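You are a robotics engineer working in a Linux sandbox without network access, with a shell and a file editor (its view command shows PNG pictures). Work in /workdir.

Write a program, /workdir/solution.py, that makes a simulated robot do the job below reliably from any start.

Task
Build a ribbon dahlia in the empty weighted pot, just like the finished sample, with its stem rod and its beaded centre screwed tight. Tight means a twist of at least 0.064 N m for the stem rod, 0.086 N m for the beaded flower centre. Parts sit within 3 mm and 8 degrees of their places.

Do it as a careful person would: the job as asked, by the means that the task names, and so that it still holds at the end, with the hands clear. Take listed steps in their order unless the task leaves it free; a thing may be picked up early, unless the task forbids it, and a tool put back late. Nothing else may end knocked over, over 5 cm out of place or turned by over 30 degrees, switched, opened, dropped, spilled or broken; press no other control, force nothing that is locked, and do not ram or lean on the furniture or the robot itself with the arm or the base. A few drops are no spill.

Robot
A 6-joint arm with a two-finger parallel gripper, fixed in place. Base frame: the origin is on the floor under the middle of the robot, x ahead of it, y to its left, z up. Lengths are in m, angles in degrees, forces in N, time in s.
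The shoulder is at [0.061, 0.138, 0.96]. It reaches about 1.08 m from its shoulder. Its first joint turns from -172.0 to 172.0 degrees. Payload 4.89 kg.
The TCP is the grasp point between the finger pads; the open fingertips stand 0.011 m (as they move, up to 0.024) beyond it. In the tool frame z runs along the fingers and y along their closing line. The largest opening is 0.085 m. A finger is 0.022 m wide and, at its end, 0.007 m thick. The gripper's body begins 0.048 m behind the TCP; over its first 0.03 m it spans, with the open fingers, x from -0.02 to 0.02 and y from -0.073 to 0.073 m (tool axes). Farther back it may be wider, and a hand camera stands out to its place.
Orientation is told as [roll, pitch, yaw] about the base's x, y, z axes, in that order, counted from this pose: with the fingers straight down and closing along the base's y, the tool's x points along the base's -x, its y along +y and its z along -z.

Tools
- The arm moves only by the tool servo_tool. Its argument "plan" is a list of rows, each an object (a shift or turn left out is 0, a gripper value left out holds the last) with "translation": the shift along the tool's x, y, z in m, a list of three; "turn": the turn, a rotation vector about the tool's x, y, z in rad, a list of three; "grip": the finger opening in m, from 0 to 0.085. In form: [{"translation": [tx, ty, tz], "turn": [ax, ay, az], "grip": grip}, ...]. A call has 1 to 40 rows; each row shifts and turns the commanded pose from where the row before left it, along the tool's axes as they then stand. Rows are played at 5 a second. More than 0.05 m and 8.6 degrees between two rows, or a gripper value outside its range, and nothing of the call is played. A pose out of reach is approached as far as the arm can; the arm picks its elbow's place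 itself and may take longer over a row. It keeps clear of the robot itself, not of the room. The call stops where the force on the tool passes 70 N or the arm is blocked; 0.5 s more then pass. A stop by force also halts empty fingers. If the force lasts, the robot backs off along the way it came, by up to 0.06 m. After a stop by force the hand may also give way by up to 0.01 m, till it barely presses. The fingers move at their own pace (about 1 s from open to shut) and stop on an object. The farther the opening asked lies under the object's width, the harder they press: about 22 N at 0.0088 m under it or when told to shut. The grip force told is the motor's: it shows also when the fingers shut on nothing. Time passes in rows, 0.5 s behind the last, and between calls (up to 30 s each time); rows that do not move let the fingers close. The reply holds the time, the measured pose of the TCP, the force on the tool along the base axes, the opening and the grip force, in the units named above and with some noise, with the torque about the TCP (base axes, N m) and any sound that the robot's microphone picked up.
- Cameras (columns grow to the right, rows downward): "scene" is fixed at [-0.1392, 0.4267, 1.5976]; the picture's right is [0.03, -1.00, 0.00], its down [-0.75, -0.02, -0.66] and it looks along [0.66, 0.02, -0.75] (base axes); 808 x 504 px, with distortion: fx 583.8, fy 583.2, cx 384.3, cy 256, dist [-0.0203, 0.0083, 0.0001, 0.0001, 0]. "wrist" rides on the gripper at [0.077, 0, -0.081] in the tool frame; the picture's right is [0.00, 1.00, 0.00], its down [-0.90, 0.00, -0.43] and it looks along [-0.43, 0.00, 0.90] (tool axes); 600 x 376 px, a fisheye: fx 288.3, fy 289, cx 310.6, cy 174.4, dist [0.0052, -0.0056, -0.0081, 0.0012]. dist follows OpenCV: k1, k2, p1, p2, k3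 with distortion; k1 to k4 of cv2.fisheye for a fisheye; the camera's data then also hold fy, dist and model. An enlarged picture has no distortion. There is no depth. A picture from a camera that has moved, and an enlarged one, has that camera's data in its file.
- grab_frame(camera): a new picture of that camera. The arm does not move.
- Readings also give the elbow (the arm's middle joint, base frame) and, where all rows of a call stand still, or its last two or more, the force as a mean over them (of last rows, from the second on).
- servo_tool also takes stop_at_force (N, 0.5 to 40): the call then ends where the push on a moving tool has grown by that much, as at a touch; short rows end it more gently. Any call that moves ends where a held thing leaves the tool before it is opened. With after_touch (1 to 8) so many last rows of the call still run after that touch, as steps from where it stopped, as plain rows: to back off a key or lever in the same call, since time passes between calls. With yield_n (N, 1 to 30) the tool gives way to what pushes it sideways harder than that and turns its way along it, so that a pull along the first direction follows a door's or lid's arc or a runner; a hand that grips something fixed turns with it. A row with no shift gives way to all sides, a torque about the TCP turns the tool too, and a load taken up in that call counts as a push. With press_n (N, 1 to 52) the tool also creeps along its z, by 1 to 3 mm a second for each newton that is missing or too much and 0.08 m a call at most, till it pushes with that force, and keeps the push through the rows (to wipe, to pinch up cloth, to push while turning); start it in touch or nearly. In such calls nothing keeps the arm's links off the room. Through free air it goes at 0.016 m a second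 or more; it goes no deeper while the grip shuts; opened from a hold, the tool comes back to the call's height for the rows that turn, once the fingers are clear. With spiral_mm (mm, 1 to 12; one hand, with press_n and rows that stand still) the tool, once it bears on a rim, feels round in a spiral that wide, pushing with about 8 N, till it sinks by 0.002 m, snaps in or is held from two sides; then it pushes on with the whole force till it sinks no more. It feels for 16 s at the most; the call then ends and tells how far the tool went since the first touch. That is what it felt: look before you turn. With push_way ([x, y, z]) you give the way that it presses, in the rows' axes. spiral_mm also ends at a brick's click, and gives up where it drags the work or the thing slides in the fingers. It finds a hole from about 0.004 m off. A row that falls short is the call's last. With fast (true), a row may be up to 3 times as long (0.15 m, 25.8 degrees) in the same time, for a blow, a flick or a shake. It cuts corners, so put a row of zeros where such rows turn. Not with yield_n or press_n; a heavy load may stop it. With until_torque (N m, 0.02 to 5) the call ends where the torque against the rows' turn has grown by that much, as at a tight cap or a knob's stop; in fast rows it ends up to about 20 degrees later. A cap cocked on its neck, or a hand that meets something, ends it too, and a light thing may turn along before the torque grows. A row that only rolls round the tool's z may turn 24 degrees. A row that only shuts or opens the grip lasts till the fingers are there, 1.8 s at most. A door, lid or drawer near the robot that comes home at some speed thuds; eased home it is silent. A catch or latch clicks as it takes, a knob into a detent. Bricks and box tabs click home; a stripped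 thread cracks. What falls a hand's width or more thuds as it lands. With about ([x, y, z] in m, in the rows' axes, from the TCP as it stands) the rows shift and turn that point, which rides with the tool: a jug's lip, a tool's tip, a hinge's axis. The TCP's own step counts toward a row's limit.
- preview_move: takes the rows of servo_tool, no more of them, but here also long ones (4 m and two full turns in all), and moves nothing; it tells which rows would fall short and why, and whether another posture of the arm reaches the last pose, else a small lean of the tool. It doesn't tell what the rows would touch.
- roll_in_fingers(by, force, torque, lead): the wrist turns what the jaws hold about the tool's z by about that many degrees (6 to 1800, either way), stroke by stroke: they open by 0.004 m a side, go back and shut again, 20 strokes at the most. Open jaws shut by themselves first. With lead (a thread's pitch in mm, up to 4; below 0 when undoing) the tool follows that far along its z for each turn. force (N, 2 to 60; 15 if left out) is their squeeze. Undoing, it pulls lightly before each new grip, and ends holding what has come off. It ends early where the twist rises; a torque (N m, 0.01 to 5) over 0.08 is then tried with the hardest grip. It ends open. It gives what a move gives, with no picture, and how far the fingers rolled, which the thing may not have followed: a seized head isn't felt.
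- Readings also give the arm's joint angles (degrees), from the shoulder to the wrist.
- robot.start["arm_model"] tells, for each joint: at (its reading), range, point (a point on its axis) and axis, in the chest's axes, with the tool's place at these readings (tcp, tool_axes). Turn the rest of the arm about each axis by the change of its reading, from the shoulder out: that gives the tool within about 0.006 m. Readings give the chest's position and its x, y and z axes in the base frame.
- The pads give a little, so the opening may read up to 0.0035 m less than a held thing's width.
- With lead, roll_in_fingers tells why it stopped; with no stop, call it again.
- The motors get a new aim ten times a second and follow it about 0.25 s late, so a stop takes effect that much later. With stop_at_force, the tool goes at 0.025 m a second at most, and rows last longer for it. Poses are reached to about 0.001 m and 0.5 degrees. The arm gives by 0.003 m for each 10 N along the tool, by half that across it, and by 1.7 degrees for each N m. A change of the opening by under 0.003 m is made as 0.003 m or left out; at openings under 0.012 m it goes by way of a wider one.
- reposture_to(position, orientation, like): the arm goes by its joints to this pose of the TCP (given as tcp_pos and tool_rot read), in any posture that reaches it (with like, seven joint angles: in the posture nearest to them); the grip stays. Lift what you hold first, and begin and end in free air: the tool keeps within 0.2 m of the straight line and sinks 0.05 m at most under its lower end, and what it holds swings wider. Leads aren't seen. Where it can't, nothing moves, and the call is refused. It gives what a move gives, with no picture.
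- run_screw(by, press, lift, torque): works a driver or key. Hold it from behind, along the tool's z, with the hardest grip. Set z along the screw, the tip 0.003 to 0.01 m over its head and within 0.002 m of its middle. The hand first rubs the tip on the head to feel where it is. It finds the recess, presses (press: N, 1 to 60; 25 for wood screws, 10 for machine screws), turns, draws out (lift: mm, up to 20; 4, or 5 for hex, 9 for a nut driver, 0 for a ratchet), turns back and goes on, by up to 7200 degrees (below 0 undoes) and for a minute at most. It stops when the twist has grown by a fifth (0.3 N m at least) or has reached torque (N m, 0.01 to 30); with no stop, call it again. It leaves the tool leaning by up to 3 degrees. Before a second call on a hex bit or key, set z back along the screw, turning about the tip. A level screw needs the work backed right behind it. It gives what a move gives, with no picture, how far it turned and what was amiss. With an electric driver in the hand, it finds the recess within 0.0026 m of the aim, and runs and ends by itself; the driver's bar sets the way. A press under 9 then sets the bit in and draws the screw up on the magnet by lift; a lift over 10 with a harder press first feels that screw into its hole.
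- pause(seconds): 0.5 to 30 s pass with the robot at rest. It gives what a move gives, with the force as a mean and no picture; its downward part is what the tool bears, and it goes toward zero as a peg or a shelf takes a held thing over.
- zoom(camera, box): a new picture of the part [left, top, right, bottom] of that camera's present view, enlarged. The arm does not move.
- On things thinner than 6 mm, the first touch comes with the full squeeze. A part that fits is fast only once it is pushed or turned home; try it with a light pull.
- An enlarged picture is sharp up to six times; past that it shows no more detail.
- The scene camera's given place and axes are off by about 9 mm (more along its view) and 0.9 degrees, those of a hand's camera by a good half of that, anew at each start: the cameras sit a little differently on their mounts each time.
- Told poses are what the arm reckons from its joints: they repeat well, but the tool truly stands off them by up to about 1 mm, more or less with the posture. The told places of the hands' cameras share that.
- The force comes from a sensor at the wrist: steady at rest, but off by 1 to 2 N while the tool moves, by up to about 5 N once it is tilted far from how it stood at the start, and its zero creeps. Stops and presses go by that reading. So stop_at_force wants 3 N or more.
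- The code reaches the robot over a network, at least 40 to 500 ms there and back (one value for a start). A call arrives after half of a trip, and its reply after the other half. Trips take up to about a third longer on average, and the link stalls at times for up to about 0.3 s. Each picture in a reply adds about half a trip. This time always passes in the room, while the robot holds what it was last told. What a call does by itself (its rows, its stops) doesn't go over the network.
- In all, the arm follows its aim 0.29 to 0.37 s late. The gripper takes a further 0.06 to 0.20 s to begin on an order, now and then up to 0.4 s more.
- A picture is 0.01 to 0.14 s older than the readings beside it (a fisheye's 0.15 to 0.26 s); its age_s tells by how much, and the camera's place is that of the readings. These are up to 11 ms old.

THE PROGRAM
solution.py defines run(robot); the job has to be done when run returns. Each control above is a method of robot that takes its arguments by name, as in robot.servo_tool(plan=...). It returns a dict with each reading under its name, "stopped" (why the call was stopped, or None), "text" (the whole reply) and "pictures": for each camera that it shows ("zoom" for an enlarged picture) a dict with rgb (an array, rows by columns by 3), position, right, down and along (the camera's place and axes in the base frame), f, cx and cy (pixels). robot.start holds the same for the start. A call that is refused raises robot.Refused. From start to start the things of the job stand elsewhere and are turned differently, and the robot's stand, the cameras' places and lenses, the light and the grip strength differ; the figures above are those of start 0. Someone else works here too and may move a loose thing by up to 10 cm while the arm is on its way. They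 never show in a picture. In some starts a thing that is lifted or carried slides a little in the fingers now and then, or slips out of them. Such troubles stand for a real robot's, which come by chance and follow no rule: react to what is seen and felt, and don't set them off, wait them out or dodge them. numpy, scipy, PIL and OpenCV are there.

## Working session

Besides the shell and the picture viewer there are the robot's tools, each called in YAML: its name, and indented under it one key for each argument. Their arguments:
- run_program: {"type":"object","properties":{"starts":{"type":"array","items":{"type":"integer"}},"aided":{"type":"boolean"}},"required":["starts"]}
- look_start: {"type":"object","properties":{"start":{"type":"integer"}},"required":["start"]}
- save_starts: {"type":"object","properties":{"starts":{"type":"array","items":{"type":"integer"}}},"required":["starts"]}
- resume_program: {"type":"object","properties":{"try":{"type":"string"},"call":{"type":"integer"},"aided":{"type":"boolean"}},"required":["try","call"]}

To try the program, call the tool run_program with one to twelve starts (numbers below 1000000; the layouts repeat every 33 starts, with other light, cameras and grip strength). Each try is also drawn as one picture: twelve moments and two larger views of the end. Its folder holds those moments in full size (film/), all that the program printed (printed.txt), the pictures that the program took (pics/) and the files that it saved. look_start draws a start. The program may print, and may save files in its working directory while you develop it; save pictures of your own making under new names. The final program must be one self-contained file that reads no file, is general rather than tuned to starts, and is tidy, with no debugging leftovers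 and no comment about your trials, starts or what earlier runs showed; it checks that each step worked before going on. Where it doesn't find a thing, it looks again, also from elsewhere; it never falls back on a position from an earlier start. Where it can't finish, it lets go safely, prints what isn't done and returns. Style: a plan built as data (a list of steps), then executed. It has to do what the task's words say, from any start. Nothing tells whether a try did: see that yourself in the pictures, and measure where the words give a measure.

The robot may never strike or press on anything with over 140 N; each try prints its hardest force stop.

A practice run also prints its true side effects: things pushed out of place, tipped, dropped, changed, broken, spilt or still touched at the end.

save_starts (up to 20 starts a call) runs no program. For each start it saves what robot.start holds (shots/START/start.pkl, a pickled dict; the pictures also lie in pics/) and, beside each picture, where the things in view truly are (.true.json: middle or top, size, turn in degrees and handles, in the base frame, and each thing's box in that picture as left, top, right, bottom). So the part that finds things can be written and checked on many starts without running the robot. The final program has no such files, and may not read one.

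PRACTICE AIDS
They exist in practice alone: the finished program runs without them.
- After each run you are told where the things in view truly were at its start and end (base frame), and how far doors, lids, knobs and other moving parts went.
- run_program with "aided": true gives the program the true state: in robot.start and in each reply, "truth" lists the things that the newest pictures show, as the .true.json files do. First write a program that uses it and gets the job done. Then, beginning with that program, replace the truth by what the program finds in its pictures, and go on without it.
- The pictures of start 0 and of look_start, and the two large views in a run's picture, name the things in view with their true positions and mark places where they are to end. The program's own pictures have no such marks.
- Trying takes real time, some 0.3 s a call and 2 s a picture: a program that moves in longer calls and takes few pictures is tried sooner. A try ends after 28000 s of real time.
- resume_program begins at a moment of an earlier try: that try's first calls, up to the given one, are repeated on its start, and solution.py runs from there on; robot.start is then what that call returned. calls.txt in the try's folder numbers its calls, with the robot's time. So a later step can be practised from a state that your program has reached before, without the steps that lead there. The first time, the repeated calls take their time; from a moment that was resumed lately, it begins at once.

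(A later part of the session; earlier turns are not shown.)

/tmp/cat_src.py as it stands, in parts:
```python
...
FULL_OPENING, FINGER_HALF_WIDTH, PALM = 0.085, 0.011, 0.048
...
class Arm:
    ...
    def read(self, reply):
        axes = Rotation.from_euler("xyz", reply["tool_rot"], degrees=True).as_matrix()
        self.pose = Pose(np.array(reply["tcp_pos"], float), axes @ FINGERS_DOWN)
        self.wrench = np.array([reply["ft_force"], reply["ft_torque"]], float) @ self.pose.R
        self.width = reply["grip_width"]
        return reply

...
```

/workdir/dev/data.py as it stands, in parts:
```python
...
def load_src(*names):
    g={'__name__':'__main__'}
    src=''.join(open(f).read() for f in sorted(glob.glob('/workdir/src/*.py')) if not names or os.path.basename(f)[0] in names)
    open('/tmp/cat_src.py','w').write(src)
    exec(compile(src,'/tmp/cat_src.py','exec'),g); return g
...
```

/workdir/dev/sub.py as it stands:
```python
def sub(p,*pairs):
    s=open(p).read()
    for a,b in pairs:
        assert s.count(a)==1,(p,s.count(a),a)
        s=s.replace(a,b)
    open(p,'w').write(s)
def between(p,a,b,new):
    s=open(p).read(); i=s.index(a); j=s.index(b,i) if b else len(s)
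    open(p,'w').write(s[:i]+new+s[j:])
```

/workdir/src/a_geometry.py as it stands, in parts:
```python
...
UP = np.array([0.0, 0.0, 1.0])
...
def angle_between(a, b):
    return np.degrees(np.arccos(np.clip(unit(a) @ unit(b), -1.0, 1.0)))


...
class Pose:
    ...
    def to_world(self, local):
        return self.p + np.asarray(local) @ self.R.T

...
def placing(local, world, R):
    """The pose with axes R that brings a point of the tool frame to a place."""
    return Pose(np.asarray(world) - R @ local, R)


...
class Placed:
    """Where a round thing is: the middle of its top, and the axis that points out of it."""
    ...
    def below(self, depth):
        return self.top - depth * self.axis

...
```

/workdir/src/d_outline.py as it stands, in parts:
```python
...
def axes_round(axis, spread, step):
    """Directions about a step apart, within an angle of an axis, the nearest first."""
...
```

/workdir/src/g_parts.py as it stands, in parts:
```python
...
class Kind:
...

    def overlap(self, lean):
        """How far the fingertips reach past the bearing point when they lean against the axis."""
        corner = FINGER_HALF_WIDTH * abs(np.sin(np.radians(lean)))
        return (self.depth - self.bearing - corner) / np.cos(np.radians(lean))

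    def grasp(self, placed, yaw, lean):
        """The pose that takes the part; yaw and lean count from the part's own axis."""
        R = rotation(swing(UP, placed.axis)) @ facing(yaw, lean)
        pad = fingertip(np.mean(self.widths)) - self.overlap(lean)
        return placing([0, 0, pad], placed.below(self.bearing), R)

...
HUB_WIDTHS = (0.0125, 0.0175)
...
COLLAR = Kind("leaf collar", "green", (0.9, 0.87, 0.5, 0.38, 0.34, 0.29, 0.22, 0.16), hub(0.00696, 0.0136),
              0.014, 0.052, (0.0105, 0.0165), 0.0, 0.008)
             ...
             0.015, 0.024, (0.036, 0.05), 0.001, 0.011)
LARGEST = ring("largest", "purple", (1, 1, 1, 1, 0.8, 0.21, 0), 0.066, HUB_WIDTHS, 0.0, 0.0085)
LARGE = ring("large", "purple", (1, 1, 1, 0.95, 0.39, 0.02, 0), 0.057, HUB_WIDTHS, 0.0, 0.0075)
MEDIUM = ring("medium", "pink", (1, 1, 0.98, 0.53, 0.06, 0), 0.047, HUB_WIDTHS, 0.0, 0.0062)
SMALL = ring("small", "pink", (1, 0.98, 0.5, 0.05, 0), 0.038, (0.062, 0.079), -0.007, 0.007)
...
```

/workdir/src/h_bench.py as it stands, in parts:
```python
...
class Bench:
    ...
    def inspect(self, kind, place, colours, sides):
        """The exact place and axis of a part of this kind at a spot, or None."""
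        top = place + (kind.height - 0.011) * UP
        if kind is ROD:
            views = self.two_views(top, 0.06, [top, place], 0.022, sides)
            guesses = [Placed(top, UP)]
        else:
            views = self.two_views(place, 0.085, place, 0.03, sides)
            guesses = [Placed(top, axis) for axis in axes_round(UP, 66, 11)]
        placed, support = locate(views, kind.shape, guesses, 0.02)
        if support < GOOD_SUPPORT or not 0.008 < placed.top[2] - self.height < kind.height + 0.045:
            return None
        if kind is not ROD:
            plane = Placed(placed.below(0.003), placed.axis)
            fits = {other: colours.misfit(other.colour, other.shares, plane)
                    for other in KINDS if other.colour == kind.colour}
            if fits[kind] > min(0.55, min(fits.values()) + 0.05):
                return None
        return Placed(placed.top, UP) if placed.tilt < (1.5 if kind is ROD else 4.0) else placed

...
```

View /workdir/view/a.png

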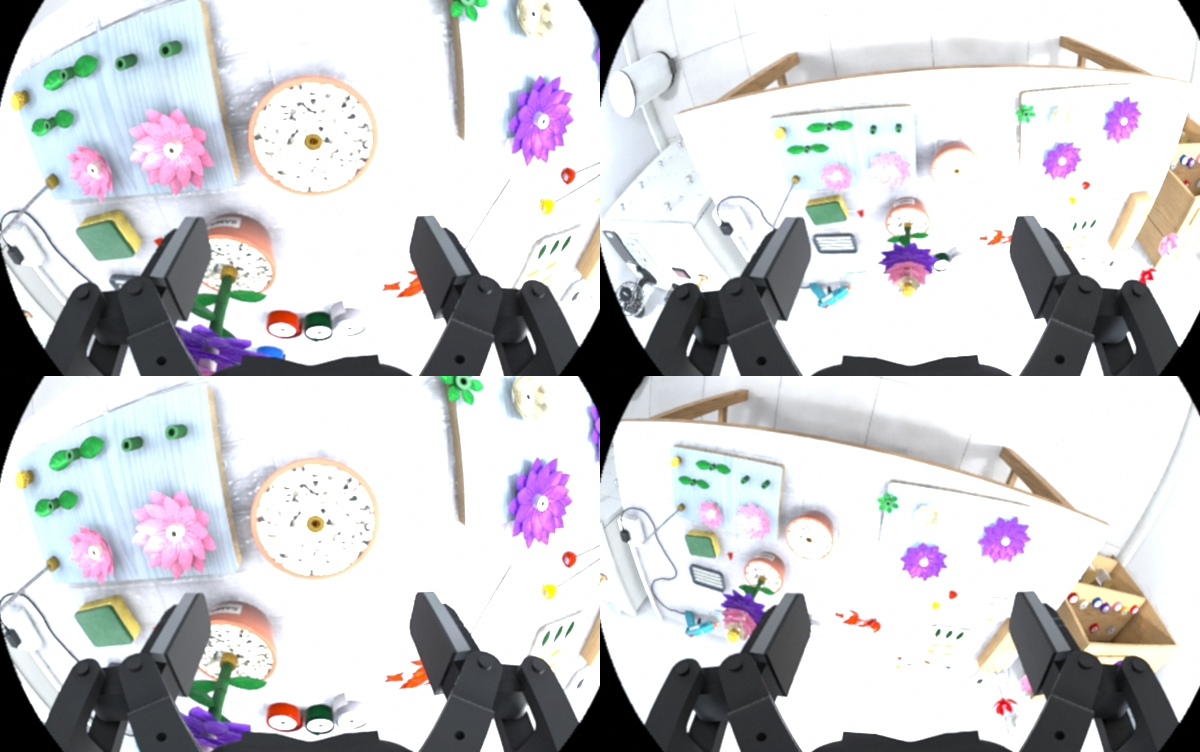

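```bash
cd /workdir; python -c "
import cv2,numpy as np
ims=[cv2.resize(cv2.imread('runs/024_start207/pics/%s_zoom.png'%n),(500,500)) for n in ('004','008','011','015')]
cv2.imwrite('view/a.png',np.vstack([np.hstack(ims[:2]),np.hstack(ims[2:])]))
import glob
for f in sorted(glob.glob('shots/*/pics/000_wrist.png')+glob.glob('runs/024*/pics/000_wrist.png'),key=lambda f:int(''.join(c for c in f.split('/')[1].split('t')[-1] if c.isdigit()))):
    a=cv2.imread(f)[20:200,120:480]; s=cv2.imread(f.replace('wrist','scene'))
    print(f.split('/')[1], 'wrist med',np.median(a.reshape(-1,3),0)[::-1],'clip %.2f'%(a.max(2)>=253).mean(),'scene',np.median(s.reshape(-1,3),0)[::-1],'clip %.2f'%(s.max(2)>=253).mean())
"
```

```text
0 wrist med [156. 135. 116.] clip 0.00 scene [134. 124. 116.] clip 0.00
1 wrist med [153. 154. 149.] clip 0.01 scene [129. 126. 127.] clip 0.00
2 wrist med [162. 150. 146.] clip 0.00 scene [140. 141. 146.] clip 0.00
3 wrist med [178. 166. 153.] clip 0.00 scene [180. 169. 160.] clip 0.04
4 wrist med [149. 143. 142.] clip 0.00 scene [140. 133. 132.] clip 0.00
5 wrist med [148. 136. 121.] clip 0.00 scene [147. 139. 129.] clip 0.00
6 wrist med [154. 149. 140.] clip 0.00 scene [167. 154. 145.] clip 0.03
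7 wrist med [189. 180. 170.] clip 0.01 scene [152. 151. 154.] clip 0.01
8 wrist med [146. 141. 133.] clip 0.00 scene [125. 122. 118.] clip 0.00
9 wrist med [196. 191. 177.] clip 0.02 scene [160. 154. 147.] clip 0.01
10 wrist med [178. 164. 152.] clip 0.00 scene [158. 144. 134.] clip 0.01
11 wrist med [176. 168. 154.] clip 0.01 scene [130. 128. 126.] clip 0.00
12 wrist med [180. 180. 184.] clip 0.02 scene [134. 134. 138.] clip 0.00
13 wrist med [106. 115. 117.] clip 0.00 scene [134. 132. 128.] clip 0.01
14 wrist med [150. 138. 127.] clip 0.00 scene [154. 143. 134.] clip 0.00
15 wrist med [199. 191. 176.] clip 0.07 scene [162. 151. 142.] clip 0.00
16 wrist med [160. 150. 143.] clip 0.01 scene [149. 139. 135.] clip 0.01
17 wrist med [122. 116. 111.] clip 0.00 scene [128. 127. 128.] clip 0.00
18 wrist med [141. 132. 118.] clip 0.00 scene [118. 108. 103.] clip 0.00
19 wrist med [189. 169. 150.] clip 0.05 scene [165. 161. 155.] clip 0.01
20 wrist med [186. 180. 169.] clip 0.02 scene [147. 143. 139.] clip 0.00
21 wrist med [214. 192. 170.] clip 0.04 scene [165. 160. 158.] clip 0.01
22 wrist med [135. 129. 128.] clip 0.01 scene [128. 126. 130.] clip 0.00
23 wrist med [171. 151. 129.] clip 0.01 scene [146. 137. 124.] clip 0.00
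24 wrist med [138. 129. 121.] clip 0.00 scene [132. 121. 117.] clip 0.00
25 wrist med [170. 166. 166.] clip 0.02 scene [147. 143. 146.] clip 0.00
26 wrist med [165. 168. 169.] clip 0.03 scene [152. 146. 143.] clip 0.00
27 wrist med [152. 143. 138.] clip 0.00 scene [163. 158. 161.] clip 0.01
28 wrist med [172. 164. 164.] clip 0.01 scene [169. 168. 175.] clip 0.01
29 wrist med [171. 151. 131.] clip 0.01 scene [137. 121. 111.] clip 0.00
30 wrist med [149. 163. 171.] clip 0.01 scene [143. 142. 143.] clip 0.00
31 wrist med [137. 131. 122.] clip 0.00 scene [136. 131. 126.] clip 0.00
32 wrist med [163. 152. 137.] clip 0.01 scene [162. 156. 150.] clip 0.02
33 wrist med [125. 123. 120.] clip 0.00 scene [121. 127. 130.] clip 0.00
34 wrist med [164. 150. 140.] clip 0.00 scene [165. 156. 154.] clip 0.03
40 wrist med [99. 95. 96.] clip 0.00 scene [148. 136. 135.] clip 0.01
41 wrist med [145. 135. 132.] clip 0.00 scene [126. 119. 122.] clip 0.00
66 wrist med [174. 172. 166.] clip 0.02 scene [157. 149. 141.] clip 0.00
67 wrist med [146. 141. 134.] clip 0.00 scene [133. 126. 126.] clip 0.00
73 wrist med [157. 144. 136.] clip 0.01 scene [149. 132. 126.] clip 0.01
024_start199 wrist med [215. 194. 177.] clip 0.06 scene [176. 159. 148.] clip 0.03
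024_start203 wrist med [137. 126. 114.] clip 0.00 scene [146. 133. 121.] clip 0.01
024_start205 wrist med [174. 167. 152.] clip 0.01 scene [150. 143. 135.] clip 0.00
024_start207 wrist med [254. 254. 255.] clip 0.70 scene [127. 127. 132.] clip 0.00
024_start213 wrist med [150. 141. 129.] clip 0.00 scene [127. 122. 119.] clip 0.00
024_start217 wrist med [146. 142. 135.] clip 0.00 scene [140. 129. 121.] clip 0.00
024_start220 wrist med [159. 155. 147.] clip 0.00 scene [145. 137. 134.] clip 0.00
024_start223 wrist med [165. 161. 162.] clip 0.00 scene [183. 179. 180.] clip 0.07
024_start226 wrist med [166. 159. 150.] clip 0.01 scene [142. 135. 133.] clip 0.00
024_start228 wrist med [180. 167. 163.] clip 0.01 scene [184. 175. 169.] clip 0.05
```

View /workdir/view/a.png

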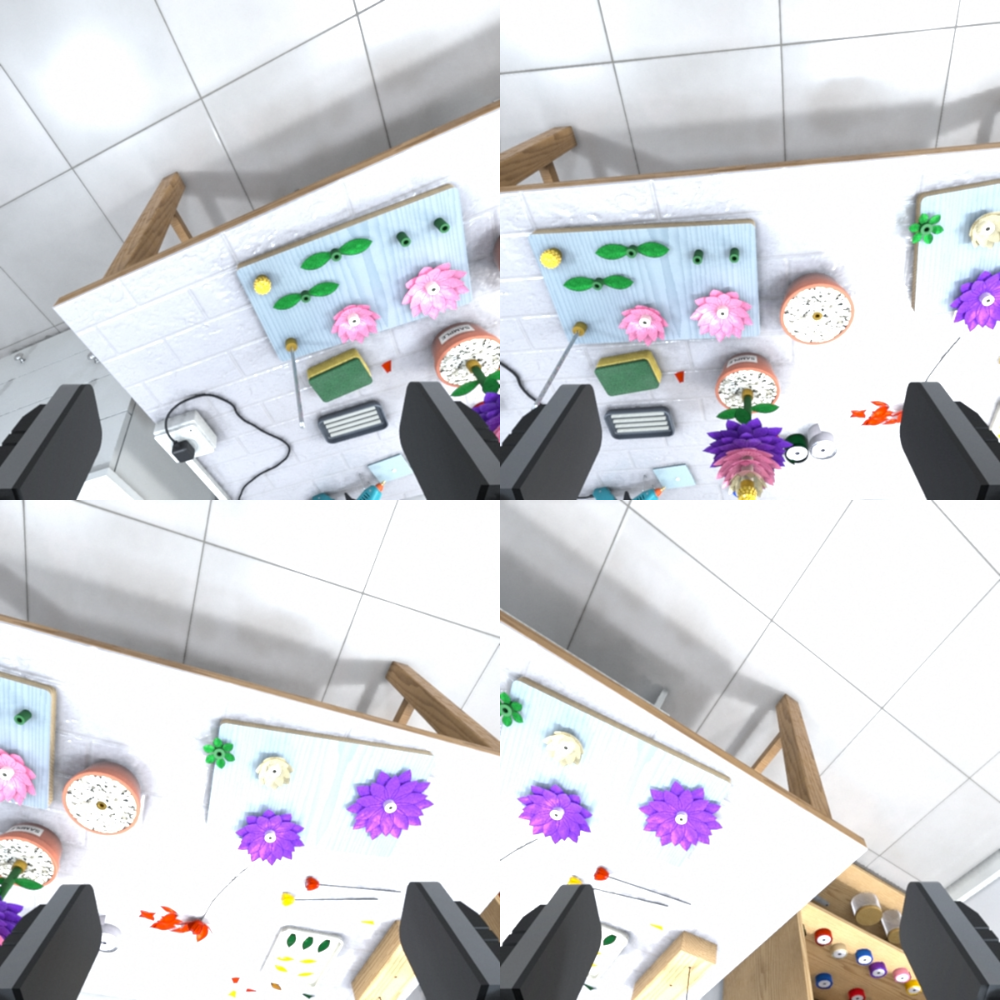

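save_starts:
  starts: [300,301,302,303,304,305,306,307,308,309,310,311,312,313,314,315,316,317,318,319]

```text
shots/300: start.pkl, pics/000_scene.true.json, pics/000_wrist.true.json
shots/301: start.pkl, pics/000_scene.true.json, pics/000_wrist.true.json
shots/302: start.pkl, pics/000_scene.true.json, pics/000_wrist.true.json
shots/303: start.pkl, pics/000_scene.true.json, pics/000_wrist.true.json
shots/304: start.pkl, pics/000_scene.true.json, pics/000_wrist.true.json
shots/305: start.pkl, pics/000_scene.true.json, pics/000_wrist.true.json
shots/306: start.pkl, pics/000_scene.true.json, pics/000_wrist.true.json
shots/307: start.pkl, pics/000_scene.true.json, pics/000_wrist.true.json
shots/308: start.pkl, pics/000_scene.true.json, pics/000_wrist.true.json
shots/309: start.pkl, pics/000_scene.true.json, pics/000_wrist.true.json
shots/310: start.pkl, pics/000_scene.true.json, pics/000_wrist.true.json
shots/311: start.pkl, pics/000_scene.true.json, pics/000_wrist.true.json
shots/312: start.pkl, pics/000_scene.true.json, pics/000_wrist.true.json
shots/313: start.pkl, pics/000_scene.true.json, pics/000_wrist.true.json
shots/314: start.pkl, pics/000_scene.true.json, pics/000_wrist.true.json
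shots/315: start.pkl, pics/000_scene.true.json, pics/000_wrist.true.json
shots/316: start.pkl, pics/000_scene.true.json, pics/000_wrist.true.json
shots/317: start.pkl, pics/000_scene.true.json, pics/000_wrist.true.json
shots/318: start.pkl, pics/000_scene.true.json, pics/000_wrist.true.json
shots/319: start.pkl, pics/000_scene.true.json, pics/000_wrist.true.json
```

save_starts:
  starts: [320,321,322,323,324,325,326,327,328,329,330,331,332,333,334,335,336,337,338,339]

```text
shots/320: start.pkl, pics/000_scene.true.json, pics/000_wrist.true.json
shots/321: start.pkl, pics/000_scene.true.json, pics/000_wrist.true.json
shots/322: start.pkl, pics/000_scene.true.json, pics/000_wrist.true.json
shots/323: start.pkl, pics/000_scene.true.json, pics/000_wrist.true.json
shots/324: start.pkl, pics/000_scene.true.json, pics/000_wrist.true.json
shots/325: start.pkl, pics/000_scene.true.json, pics/000_wrist.true.json
shots/326: start.pkl, pics/000_scene.true.json, pics/000_wrist.true.json
shots/327: start.pkl, pics/000_scene.true.json, pics/000_wrist.true.json
shots/328: start.pkl, pics/000_scene.true.json, pics/000_wrist.true.json
shots/329: start.pkl, pics/000_scene.true.json, pics/000_wrist.true.json
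shots/330: start.pkl, pics/000_scene.true.json, pics/000_wrist.true.json
shots/331: start.pkl, pics/000_scene.true.json, pics/000_wrist.true.json
shots/332: start.pkl, pics/000_scene.true.json, pics/000_wrist.true.json
shots/333: start.pkl, pics/000_scene.true.json, pics/000_wrist.true.json
shots/334: start.pkl, pics/000_scene.true.json, pics/000_wrist.true.json
shots/335: start.pkl, pics/000_scene.true.json, pics/000_wrist.true.json
shots/336: start.pkl, pics/000_scene.true.json, pics/000_wrist.true.json
shots/337: start.pkl, pics/000_scene.true.json, pics/000_wrist.true.json
shots/338: start.pkl, pics/000_scene.true.json, pics/000_wrist.true.json
shots/339: start.pkl, pics/000_scene.true.json, pics/000_wrist.true.json
```

save_starts:
  starts: [340,341,342,343,344,345,346,347,348,349,350,351,352,353,354,355,356,357,358,359]

```text
shots/340: start.pkl, pics/000_scene.true.json, pics/000_wrist.true.json
shots/341: start.pkl, pics/000_scene.true.json, pics/000_wrist.true.json
shots/342: start.pkl, pics/000_scene.true.json, pics/000_wrist.true.json
shots/343: start.pkl, pics/000_scene.true.json, pics/000_wrist.true.json
shots/344: start.pkl, pics/000_scene.true.json, pics/000_wrist.true.json
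shots/345: start.pkl, pics/000_scene.true.json, pics/000_wrist.true.json
shots/346: start.pkl, pics/000_scene.true.json, pics/000_wrist.true.json
shots/347: start.pkl, pics/000_scene.true.json, pics/000_wrist.true.json
shots/348: start.pkl, pics/000_scene.true.json, pics/000_wrist.true.json
shots/349: start.pkl, pics/000_scene.true.json, pics/000_wrist.true.json
shots/350: start.pkl, pics/000_scene.true.json, pics/000_wrist.true.json
shots/351: start.pkl, pics/000_scene.true.json, pics/000_wrist.true.json
shots/352: start.pkl, pics/000_scene.true.json, pics/000_wrist.true.json
shots/353: start.pkl, pics/000_scene.true.json, pics/000_wrist.true.json
shots/354: start.pkl, pics/000_scene.true.json, pics/000_wrist.true.json
shots/355: start.pkl, pics/000_scene.true.json, pics/000_wrist.true.json
shots/356: start.pkl, pics/000_scene.true.json, pics/000_wrist.true.json
shots/357: start.pkl, pics/000_scene.true.json, pics/000_wrist.true.json
shots/358: start.pkl, pics/000_scene.true.json, pics/000_wrist.true.json
shots/359: start.pkl, pics/000_scene.true.json, pics/000_wrist.true.json
```

save_starts:
  starts: [360,361,362,363,364,365,366,367,368,369,370,371,372,373,374,375,376,377,378,379]

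```text
shots/360: start.pkl, pics/000_scene.true.json, pics/000_wrist.true.json
shots/361: start.pkl, pics/000_scene.true.json, pics/000_wrist.true.json
shots/362: start.pkl, pics/000_scene.true.json, pics/000_wrist.true.json
shots/363: start.pkl, pics/000_scene.true.json, pics/000_wrist.true.json
shots/364: start.pkl, pics/000_scene.true.json, pics/000_wrist.true.json
shots/365: start.pkl, pics/000_scene.true.json, pics/000_wrist.true.json
shots/366: start.pkl, pics/000_scene.true.json, pics/000_wrist.true.json
shots/367: start.pkl, pics/000_scene.true.json, pics/000_wrist.true.json
shots/368: start.pkl, pics/000_scene.true.json, pics/000_wrist.true.json
shots/369: start.pkl, pics/000_scene.true.json, pics/000_wrist.true.json
shots/370: start.pkl, pics/000_scene.true.json, pics/000_wrist.true.json
shots/371: start.pkl, pics/000_scene.true.json, pics/000_wrist.true.json
shots/372: start.pkl, pics/000_scene.true.json, pics/000_wrist.true.json
shots/373: start.pkl, pics/000_scene.true.json, pics/000_wrist.true.json
shots/374: start.pkl, pics/000_scene.true.json, pics/000_wrist.true.json
shots/375: start.pkl, pics/000_scene.true.json, pics/000_wrist.true.json
shots/376: start.pkl, pics/000_scene.true.json, pics/000_wrist.true.json
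shots/377: start.pkl, pics/000_scene.true.json, pics/000_wrist.true.json
shots/378: start.pkl, pics/000_scene.true.json, pics/000_wrist.true.json
shots/379: start.pkl, pics/000_scene.true.json, pics/000_wrist.true.json
```

save_starts:
  starts: [380,381,382,383,384,385,386,387,388,389,390,391,392,393,394,395,396,397,398,399]

```text
shots/380: start.pkl, pics/000_scene.true.json, pics/000_wrist.true.json
shots/381: start.pkl, pics/000_scene.true.json, pics/000_wrist.true.json
shots/382: start.pkl, pics/000_scene.true.json, pics/000_wrist.true.json
shots/383: start.pkl, pics/000_scene.true.json, pics/000_wrist.true.json
shots/384: start.pkl, pics/000_scene.true.json, pics/000_wrist.true.json
shots/385: start.pkl, pics/000_scene.true.json, pics/000_wrist.true.json
shots/386: start.pkl, pics/000_scene.true.json, pics/000_wrist.true.json
shots/387: start.pkl, pics/000_scene.true.json, pics/000_wrist.true.json
shots/388: start.pkl, pics/000_scene.true.json, pics/000_wrist.true.json
shots/389: start.pkl, pics/000_scene.true.json, pics/000_wrist.true.json
shots/390: start.pkl, pics/000_scene.true.json, pics/000_wrist.true.json
shots/391: start.pkl, pics/000_scene.true.json, pics/000_wrist.true.json
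shots/392: start.pkl, pics/000_scene.true.json, pics/000_wrist.true.json
shots/393: start.pkl, pics/000_scene.true.json, pics/000_wrist.true.json
shots/394: start.pkl, pics/000_scene.true.json, pics/000_wrist.true.json
shots/395: start.pkl, pics/000_scene.true.json, pics/000_wrist.true.json
shots/396: start.pkl, pics/000_scene.true.json, pics/000_wrist.true.json
shots/397: start.pkl, pics/000_scene.true.json, pics/000_wrist.true.json
shots/398: start.pkl, pics/000_scene.true.json, pics/000_wrist.true.json
shots/399: start.pkl, pics/000_scene.true.json, pics/000_wrist.true.json
```

```bash
cd /workdir; python -c "
import cv2,numpy as np,glob
R=[]
for s in range(300,400):
    f='shots/%d/pics/000_wrist.png'%s
    a=cv2.imread(f)[20:200,120:480].reshape(-1,3)[:,::-1].astype(float)
    m=np.median(a,0); R.append((m.mean(),s,m,(a.max(1)>=253).mean(),m[0]/m[2]))
R.sort(key=lambda r:r[0])
for r in R[:6]+R[-14:]: print(r[1],r[1]%33,r[2],'clip %.2f'%r[3])
R.sort(key=lambda r:r[4])
print([(r[1],round(r[4],2)) for r in R[:5]+R[-5:]])
"
```

```text
350 20 [107. 101.  97.] clip 0.00
394 31 [111. 106. 100.] clip 0.00
311 14 [112. 109. 110.] clip 0.00
335 5 [119. 111. 103.] clip 0.00
389 26 [120. 114. 104.] clip 0.00
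329 32 [119. 114. 108.] clip 0.00
361 31 [179. 171. 158.] clip 0.01
364 1 [184. 173. 158.] clip 0.02
359 29 [188. 173. 161.] clip 0.01
316 19 [186. 176. 161.] clip 0.01
358 28 [186. 174. 163.] clip 0.03
319 22 [190. 173. 161.] clip 0.01
346 16 [190. 178. 166.] clip 0.01
352 22 [194. 177. 169.] clip 0.04
308 11 [192. 182. 173.] clip 0.04
366 3 [194. 181. 174.] clip 0.04
324 27 [195. 188. 176.] clip 0.02
363 0 [196. 184. 183.] clip 0.04
322 25 [185. 191. 191.] clip 0.04
321 24 [197. 193. 187.] clip 0.02
[(334, np.float64(0.96)), (322, np.float64(0.97)), (367, np.float64(0.97)), (388, np.float64(1.0)), (365, np.float64(1.01)), (368, np.float64(1.26)), (370, np.float64(1.28)), (398, np.float64(1.28)), (300, np.float64(1.29)), (301, np.float64(1.34))]
```

```bash
cd /workdir; awk '/== slide the calyx/,/== slide the large petal/' runs/024_start217/log.txt | cut -c1-230; echo; awk '/== slide the stem sleeve/{n++} n==2' runs/024_start213/log.txt | head -60 | cut -c1-200
```

```text
== slide the calyx on the rod (call 293, t 586) pot:-40.0 col:83.0 col:-11.0 rod:134.0
    46 inspect     c299 su 0.39 top [319.0, 556.5, 802.9] tilt 65.2 off [-18.4, -20.0, 10.1] | calyx d[24.0, 24.5] z[0.751, 0.79] tilt 25
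    48 inspect     c313 su 0.47 top [830.4, 453.4, 792.2] tilt 65.0 off [-18.2, -2.9, -0.7] | sponge d[35.6, 16.6] zNone tilt None
    50 inspect     c334 su 0.41 top [319.4, 555.4, 806.3] tilt 65.2 off [-18.2, -22.5, 13.4] | calyx d[23.6, 25.6] z[0.751, 0.79] tilt 25
    52 inspect     c342 su 0.68 top [820.6, 467.2, 781.2] tilt 65.8 off [-7.5, -10.1, -11.7] | sponge d[45.4, 2.8] zNone tilt None
    54 inspect     c348 su 0.66 top [870.6, 506.1, 794.5] tilt 64.0 off [20.0, 0.3, 1.7] | sponge d[-4.6, -36.1] zNone tilt None
slide the calyx on the rod: the fingers cannot get at the calyx
== slide the calyx on the rod (call 349, t 676) pot:-40.0 col:83.0 col:-11.0 rod:134.0
    56 inspect     c355 su 0.79 top [828.3, 500.8, 786.7] tilt 66.3 off [-21.2, -3.8, -6.1] | sponge d[37.7, -30.8] zNone tilt None
    58 inspect     c361 su 0.70 top [827.4, 499.3, 785.4] tilt 65.8 off [-1.2, 21.6, -7.5] | sponge d[38.6, -29.3] zNone tilt None
    60 inspect     c367 su 0.64 top [891.9, 429.6, 794.6] tilt 70.3 off [10.9, -7.5, 1.7] | sponge d[-25.9, 40.4] zNone tilt None
    62 inspect     c373 su 0.59 top [905.7, 445.4, 790.3] tilt 53.2 off [3.8, -20.2, -2.5] | sponge d[-39.7, 24.6] zNone tilt None
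    64 inspect     c396 su 0.80 top [342.0, 578.6, 777.0] tilt 25.4 off [5.7, -2.4, -15.8] | calyx d[1.0, 2.4] z[0.751, 0.79] tilt 25
   grasp calyx turned 30 lean 0
    66 take        c401 su 0.86 top [341.9, 578.2, 776.9] tilt 25.5 off [-0.1, -0.3, -0.2] | calyx d[1.1, 2.8] z[0.751, 0.79] tilt 25
   lifted width 0.0467 held [-0.2, 0.0, 12.4] [0.0, 0.0, -1.0]
    67 sight_mouth c406 su 0.65 top [576.1, 646.0, 987.8] tilt 0.0 off [0.0, 0.1, 0.0] | stem rod d[0.9, -1.0] z[0.804, 0.988] tilt 0
    68 check_hold  c408 su 0.76 top [574.8, 646.8, 1018.4] tilt 1.6 off [-1.0, 0.3, 0.4] | calyx d[0.2, -0.8] z[1.002, 1.019] tilt 2
   felt True calls 1 depth 8.3
    69 see_on_pot  c419 su 0.87 top [575.9, 646.2, 913.4] tilt 0.2 off [-0.2, 0.2, 0.6] | calyx d[1.1, -1.2] z[0.898, 0.913] tilt 0
== slide the largest petal ring on the rod (call 419, t 791) pot:-40.0 col:84.0 col:-11.0 rod:134.0
    71 inspect     c425 su 0.95 top [176.0, 826.3, 790.8] tilt 0.1 off [-1.3, 0.1, 0.0] | largest peta d[1.0, -0.3] z[0.778, 0.791] tilt 0
   grasp largest petal ring turned 0 lean 0
    73 take        c429 su 0.94 top [175.8, 826.1, 791.2] tilt 0.1 off [-0.2, -0.2, 0.4] | largest peta d[1.2, -0.1] z[0.778, 0.791] tilt 0
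!! [431 t815] stopped in row 1: the force on the tool passed its limit at 70 N (the readings are from after the stop); the c [] [0.1762, 0.8261, 0.8062] [-0.5, 0.3, -0.3] 0.016
slide the largest petal ring on the rod: the arm did not get there (stopped in row 1: the force on the tool passed its limit at 70 N (the readings are from after the stop); the commanded pose is now the measured one)
== slide the largest petal ring on the rod (call 432, t 816) pot:-40.0 col:84.0 col:-11.0 rod:134.0
    74 inspect     c438 su 0.95 top [175.3, 826.3, 791.1] tilt 0.4 off [-0.8, 1.5, 0.2] | largest peta d[0.7, -0.3] z[0.778, 0.791] tilt 0
   grasp largest petal ring turned 50 lean 0
    76 take        c441 su 0.94 top [175.5, 826.3, 791.2] tilt 0.1 off [0.2, 0.1, 0.1] | largest peta d[0.5, -0.3] z[0.778, 0.791] tilt 0
   lifted width 0.0156 held [0.0, 0.0, 16.2] [0.0, 0.0, -1.0]
    77 sight_mouth c446 su 0.57 top [576.3, 646.0, 987.8] tilt 0.1 off [0.4, -0.2, 0.0] | calyx d[0.7, -1.0] z[0.898, 0.913] tilt 0
    78 check_hold  c448 su 0.67 top [575.6, 645.9, 1017.2] tilt 0.2 off [-0.7, 0.2, -0.1] | largest peta d[0.4, -0.9] z[1.004, 1.018] tilt 0
   felt True calls 1 depth 8.2
    79 see_on_pot  c458 su 0.91 top [576.2, 646.1, 926.1] tilt 0.2 off [-0.1, 0.1, 0.3] | largest peta d[0.8, -1.1] z[0.913, 0.926] tilt 0
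== slide the large petal ring on the rod (call 458, t 863) pot:-40.0 col:84.0 col:-11.0 rod:134.0

== slide the stem sleeve on the rod (call 223, t 413) pot:-52.0 col:11.0 rod:143.0
    32 inspect     c229 su 0.96 top [643.3, 468.7, 799.2] tilt 0.1 off [-4.2, 0.3, -0.3] | stem sleeve d[0.7, -0.7] z[0.778, 0.8] tilt 0
   grasp stem sleeve turned -20 lean 5
    34 take        c233 su 0.97 top [643.2, 468.9, 799.5] tilt 0.2 off [-0.1, 0.2, 0.3] | stem sleeve d[0.8, -0.9] z[0.778, 0.8] tilt 0
   lifted width 0.0127 held [-0.5, 0.0, 11.1] [-0.09, 0.0, -1.0]
    35 sight_mouth c238 su 0.68 top [579.4, 666.1, 987.5] tilt 0.1 off [0.6, -0.1, 0.0] | stem rod d[-0.4, -1.1] z[0.804, 0.988] tilt 0
    36 check_hold  c240 su 0.74 top [580.8, 668.2, 1022.4] tilt 2.2 off [1.3, 2.3, -1.3] | stem sleeve d[-0.8, -2.2] z[1.003, 1.025] tilt 0
   hold moved 3.0 stem sleeve width 0.0127 held [-2.9, 0.8, 12.6] [-0.09, 0.0, -1.0]
    [243] touch [0.5772, 0.6628, 1.0199]
   felt True calls 10 depth 9.8
    [253] touch [0.5775, 0.6632, 1.0119]
    [254] touch [0.5772, 0.6629, 1.0119]
slide the stem sleeve on the rod: the stem sleeve sticks on the rod
```

```bash
cd /workdir; cat runs/024_start217/printed.txt | cut -c1-200; cat > dev/holdstat.py <<'E'
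import re,glob,sys,numpy as np
rows=[]
for f in sorted(sum([glob.glob('/workdir/runs/%s*/log.txt'%p) for p in sys.argv[1:]],[])):
    L=open(f).read().split('\n')
    ds=[eval(re.search(r' d(\[.*?\])',l).group(1)) for l in L if ' see_on_pot' in l and ' d[' in l]
    if len(ds)<3: continue
    d0=np.median(ds,0); step=None; first=False; lean=0
    for i,l in enumerate(L):
        if l.startswith('=='): step=l.split('(')[0][3:].replace('slide the ','').replace(' on the rod','')
        if 'grasp' in l: first=True; lean=int(l.split()[-1])
        if ' sight_mouth' in l and ' d[' in l: sm=np.array(eval(re.search(r' d(\[.*?\])',l).group(1)))-d0
        if ' check_hold' in l and ' d[' in l and first:
            first=False
            d=np.array(eval(re.search(r' d(\[.*?\])',l).group(1)))-d0; off=np.array(eval(re.search(r'off (\[.*?\])',l).group(1)))
            su=float(l.split(' su ')[1].split()[0]); felt=[x for x in L[i:i+40] if 'felt' in x or ' fast' in x]
            rows.append((step,f.split('/')[3][-3:],lean,su,-d,-d-off[:2],off[2],-sm,int(felt[0].split()[3]) if felt else -1))
rows.sort(key=lambda r:r[0])
for k in sorted({r[0] for r in rows}):
    R=[r for r in rows if r[0]==k]
    print('%-32s n%d meas %.1f pred %.1f mouth %.1f |'%(k,len(R),*[np.sqrt(np.mean([(r[j]**2).sum() for r in R])) for j in (4,5,7)]),' '.join('%.1f/%.1f:%d'%(np.hypot(*r[4]),np.hypot(*r[5]),r[8]) for r in R))
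E
python dev/holdstat.py 021 024
```

```text
c348 slide the calyx on the rod: the fingers cannot get at the calyx
c431 !! [431 t815] stopped in row 1: the force on the tool passed its limit at 70 N (the readings are from after the stop); the c [] [0.1762, 0.8
c431 slide the largest petal ring on the rod: the arm did not get there (stopped in row 1: the force on the tool passed its limit at 70 N (the re
c737 The dahlia is built.
calyx                            n13 meas 1.0 pred 1.8 mouth 0.6 | 0.8/1.1:10 0.3/2.4:9 0.4/1.4:1 1.5/1.1:9 1.2/1.7:8 0.7/3.0:10 1.0/1.6:9 0.6/0.7:1 0.7/1.7:1 1.7/2.8:68 0.4/1.3:1 0.6/1.3:1 1.4/2.0:11
large petal ring                 n13 meas 0.8 pred 1.0 mouth 0.8 | 0.4/1.0:-1 0.9/0.7:1 0.5/1.0:9 0.3/1.1:1 1.0/0.7:10 0.8/1.3:10 0.7/0.5:1 0.1/0.7:10 0.9/1.9:1 0.9/0.5:1 1.2/0.7:12 0.1/0.7:9 1.0/0.7:9
largest petal ring               n13 meas 0.7 pred 1.1 mouth 0.9 | 0.9/0.5:12 0.9/0.9:11 0.4/1.1:11 0.9/1.6:6 0.8/1.1:11 0.5/1.0:65 0.5/1.0:10 0.3/1.0:9 0.4/1.2:1 0.2/0.5:11 0.3/1.3:1 0.4/1.0:1 1.7/1.8:10
leaf collar                      n26 meas 1.2 pred 1.6 mouth 0.7 | 0.9/1.5:9 1.0/1.2:12 0.2/1.4:6 0.5/0.5:1 0.3/0.0:1 0.7/1.5:1 0.4/0.3:1 1.1/1.9:8 0.1/0.6:10 0.9/1.5:10 1.4/2.8:11 3.9/3.0:76 0.3/2.1:1 0.5/1.1:9 0.2/0.9:1 0.7/2.5:1 1.3/0.3:1 0.1/2.2:1 2.1/0.8:20 2.4/1.6:10 0.8/2.8:10 0.6/1.0:9 0.4/1.7:8 1.1/1.1:1 0.7/0.4:1 0.8/0.5:10
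medium petal ring                n9 meas 1.7 pred 2.0 mouth 0.7 | 1.9/2.8:8 1.5/2.5:1 1.6/2.2:20 1.9/1.1:1 1.8/1.3:9 0.6/0.4:1 2.0/2.5:9 1.3/1.8:1 2.0/2.3:1
set the beaded centre            n10 meas 0.9 pred 1.3 mouth 1.5 | 1.0/1.8:7 0.5/1.4:8 0.8/1.6:10 0.3/1.1:7 1.2/1.6:8 1.1/0.8:7 1.3/1.6:8 0.8/0.8:8 1.2/1.6:8 0.1/0.7:7
small petal ring                 n9 meas 0.7 pred 1.8 mouth 1.8 | 1.1/1.2:1 0.3/1.3:1 1.1/3.2:12 0.6/0.9:1 0.1/0.9:1 0.1/1.6:9 0.7/3.0:9 0.3/1.0:1 0.5/0.7:21
smallest petal ring              n9 meas 1.3 pred 1.9 mouth 0.6 | 0.8/2.0:11 1.2/2.0:9 0.9/2.1:11 1.2/2.0:1 1.8/0.2:1 1.3/1.9:9 0.6/1.7:9 1.7/3.0:1 1.5/1.4:9
stand the stem rod in the pot    n13 meas 2.0 pred 1.1 mouth 0.6 | 2.9/1.0:8 1.5/1.6:7 0.6/0.7:7 2.0/1.0:8 1.9/1.1:6 3.4/0.7:7 0.9/1.7:7 1.5/1.2:7 0.6/0.8:8 1.6/0.6:7 2.3/0.5:9 2.5/1.2:7 1.4/1.6:7
stem sleeve                      n26 meas 0.9 pred 1.2 mouth 0.7 | 0.5/0.7:1 0.6/0.7:1 0.9/0.7:10 0.7/1.7:1 1.1/1.3:9 2.3/1.8:8 0.4/1.4:1 0.4/1.1:9 0.8/0.2:1 0.9/1.5:1 0.4/2.0:9 0.4/1.1:11 0.2/1.1:1 0.7/0.3:1 1.3/0.9:1 1.8/0.9:10 0.4/1.4:9 0.2/0.8:1 0.4/0.8:11 0.3/1.0:1 0.6/2.0:11 0.5/0.8:9 0.7/0.4:1 0.8/1.8:1 0.7/0.1:1 0.2/0.5:1
```

View /workdir/runs/024_start217/fits0.jpg

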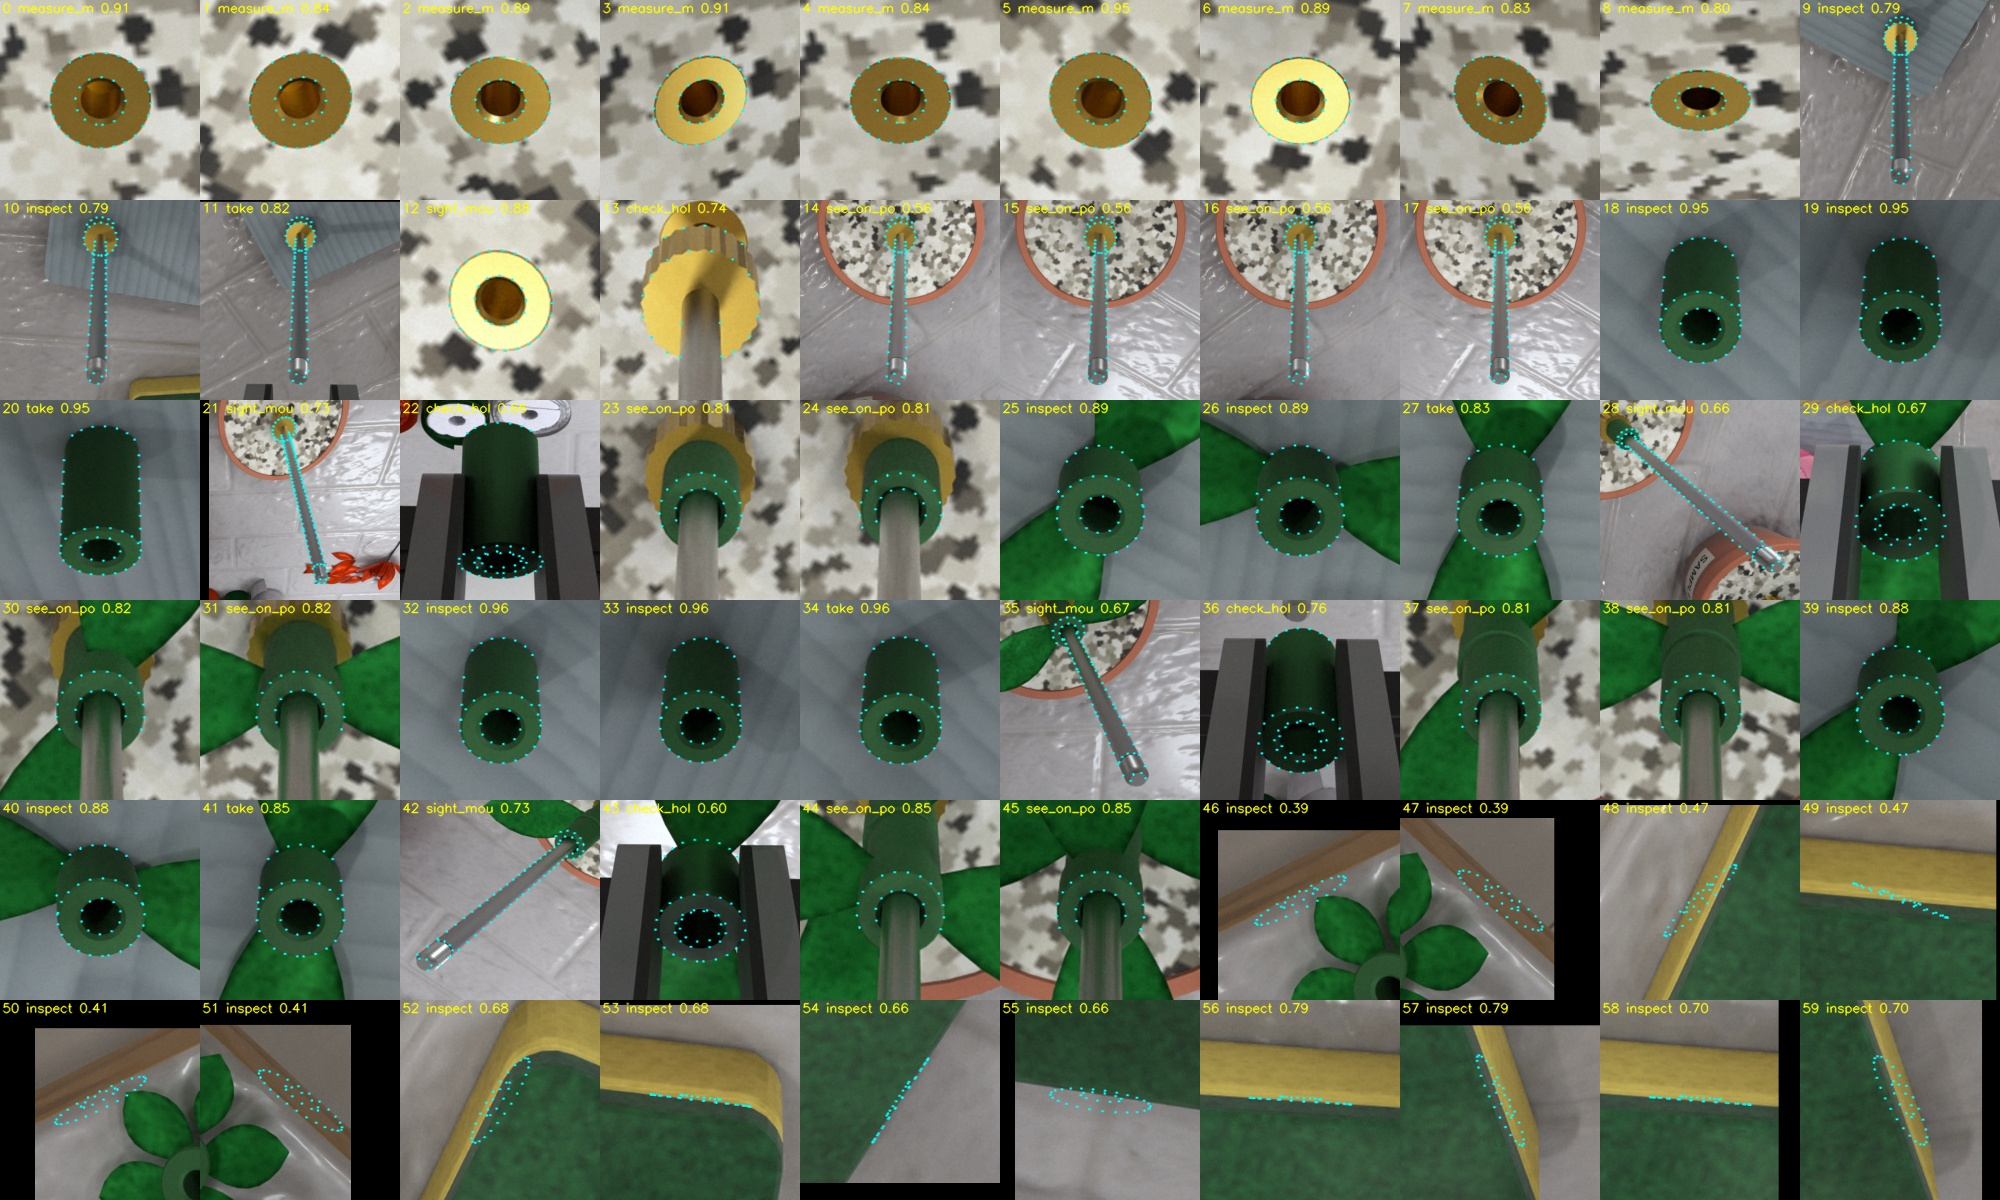

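```bash
cd /workdir; cp -r src /tmp/src_024; python - <<'E'
import sys; sys.path.insert(0,'dev')
from sub import *
sub('src/g_parts.py',
('''    def overlap(self, lean):
        """How far the fingertips reach past the bearing point when they lean against the axis."""
        corner = FINGER_HALF_WIDTH * abs(np.sin(np.radians(lean)))
''','''    def offset(self, lean):
        """How far toward the lower corner of leaning fingertips a short hub is taken."""
        return float(np.clip(0.0003 * lean, -0.0045, 0.0045)) if self.depth < 0.009 and not self.is_wide else 0.0

    def overlap(self, lean):
        """How far the fingertips reach past the bearing point when they lean against the axis."""
        corner = (FINGER_HALF_WIDTH - abs(self.offset(lean))) * abs(np.sin(np.radians(lean)))
'''),
('return placing([0, 0, pad], placed.below(self.bearing), R)','return placing([self.offset(lean), 0, pad], placed.below(self.bearing), R)'),
('0.066, HUB_WIDTHS, 0.0, 0.0085)','0.066, HUB_WIDTHS, 0.0, 0.0074)'),
('0.057, HUB_WIDTHS, 0.0, 0.0075)','0.057, HUB_WIDTHS, 0.0, 0.007)'),
('0.047, HUB_WIDTHS, 0.0, 0.0062)','0.047, HUB_WIDTHS, 0.0, 0.006)'))
sub('src/h_bench.py',
('''            guesses = [Placed(top, axis) for axis in axes_round(UP, 66, 11)]
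''','''            guesses = [Placed(top, axis) for axis in axes_round(UP, 66, 11)
                       if kind.shape.sides or all(angle_between(axis, view.eye - top) < 68 for view in views)]
'''))
E
python - <<'E'
import sys; sys.path.insert(0,'/workdir/dev')
from data import *
g=load_src()
globals().update({k:v for k,v in g.items() if not k.startswith('__')})
for k in (COLLAR,LARGEST,LARGE,MEDIUM):
    out=[]
    for lean in (-25,0,10,15,20,25,30,35):
        pl=Placed(np.zeros(3),UP); p=k.grasp(pl,0,lean)
        tips=p.to_world([[x,0,0.024] for x in (-0.011,0.011)])
        out.append('%d: ov %.1f low %.1f'%(lean,1e3*k.overlap(lean),1e3*tips[:,2].min()))
    print(k.name,out)
E
grep -h "   mount" runs/02[14]*/log.txt | cut -c1-150
```

```text
leaf collar ['-25: ov 5.8 low -8.0', '0: ov 8.0 low -8.0', '10: ov 6.7 low -8.0', '15: ov 6.5 low -8.0', '20: ov 6.1 low -8.0', '25: ov 5.8 low -8.0', '30: ov 5.5 low -8.0', '35: ov 5.2 low -8.0']
largest petal ring ['-25: ov 5.1 low -7.4', '0: ov 7.4 low -7.4', '10: ov 6.1 low -7.4', '15: ov 5.9 low -7.4', '20: ov 5.5 low -7.4', '25: ov 5.1 low -7.4', '30: ov 4.8 low -7.4', '35: ov 4.5 low -7.4']
large petal ring ['-25: ov 4.7 low -7.0', '0: ov 7.0 low -7.0', '10: ov 5.7 low -7.0', '15: ov 5.5 low -7.0', '20: ov 5.1 low -7.0', '25: ov 4.7 low -7.0', '30: ov 4.3 low -7.0', '35: ov 4.0 low -7.0']
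medium petal ring ['-25: ov 3.6 low -6.0', '0: ov 6.0 low -6.0', '10: ov 4.7 low -6.0', '15: ov 4.5 low -6.0', '20: ov 4.0 low -6.0', '25: ov 3.6 low -6.0', '30: ov 3.2 low -6.0', '35: ov 2.8 low -6.0']
   mount [4.8, 0.8, -6.3] [-0.74, 0.19, -0.23] pot [711.1, 585.1, 812.4] bearing 42.25 {'sample': [0.909, 0.611], 'rod': [0.971, 0.306], 'flower': [0.
   mount [-1.9, -3.0, 6.3] [-0.19, 0.06, 0.25] pot [662.5, 664.0, 812.2] bearing 52.5 {'sample': [0.859, 0.706], 'rod': [0.923, 0.386], 'flower': [0.6
   mount [0.3, -0.6, 2.2] [-0.07, 0.45, -0.08] pot [579.1, 643.3, 812.0] bearing 51.25 {'sample': [0.804, 0.72], 'rod': [0.878, 0.382], 'flower': [0.5
   mount [-4.5, 0.3, 3.9] [0.34, -0.81, -0.38] pot [542.9, 682.7, 812.6] bearing 55.75 {'sample': [0.735, 0.699], 'rod': [0.81, 0.426], 'flower': [0.5
   mount [-1.8, -4.5, 1.1] [-0.29, -0.78, 0.16] pot [710.9, 586.2, 812.3] bearing 45.5 {'sample': [0.889, 0.612], 'rod': [0.957, 0.317], 'flower': [0.
   mount [2.7, 5.7, 2.6] [-0.49, -0.13, 0.05] pot [663.3, 662.3, 811.9] bearing 51.75 {'sample': [0.869, 0.693], 'rod': [0.929, 0.372], 'flower': [0.6
   mount [3.9, -1.5, -4.6] [0.27, -0.04, -0.34] pot [617.1, 687.5, 812.2] bearing 54.375 {'sample': [0.846, 0.735], 'rod': [0.889, 0.417], 'flower': [
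   mount [2.1, -0.4, -3.8] [0.1, -0.1, 0.08] pot [579.0, 664.7, 811.5] bearing 51.25 {'sample': [0.769, 0.697], 'rod': [0.86, 0.412], 'flower': [0.579
   mount [0.0, -0.2, 6.9] [0.27, -0.23, -0.23] pot [576.2, 645.3, 811.8] bearing 52.75 {'sample': [0.777, 0.646], 'rod': [0.823, 0.324], 'flower': [0.
   mount [0.2, 1.7, 6.1] [-0.31, -0.26, 0.37] pot [612.6, 697.0, 812.3] bearing 57.5 {'sample': [0.844, 0.701], 'rod': [0.885, 0.437], 'flower': [0.61
   mount [1.3, 4.8, -3.8] [0.32, 0.07, 0.74] pot [704.3, 621.9, 812.5] bearing 45.25 {'sample': [0.913, 0.645], 'rod': [0.952, 0.342], 'flower': [0.70
   mount [6.5, 0.3, -4.6] [-0.13, -0.57, 0.31] pot [612.0, 675.8, 811.9] bearing 54.0 {'sample': [0.829, 0.692], 'rod': [0.88, 0.401], 'flower': [0.61
   mount [0.1, -0.7, -0.8] [-0.04, 0.1, 0.39] pot [536.3, 595.5, 812.0] bearing 47.5 {'sample': [0.742, 0.654], 'rod': [0.838, 0.335], 'flower': [0.53
```

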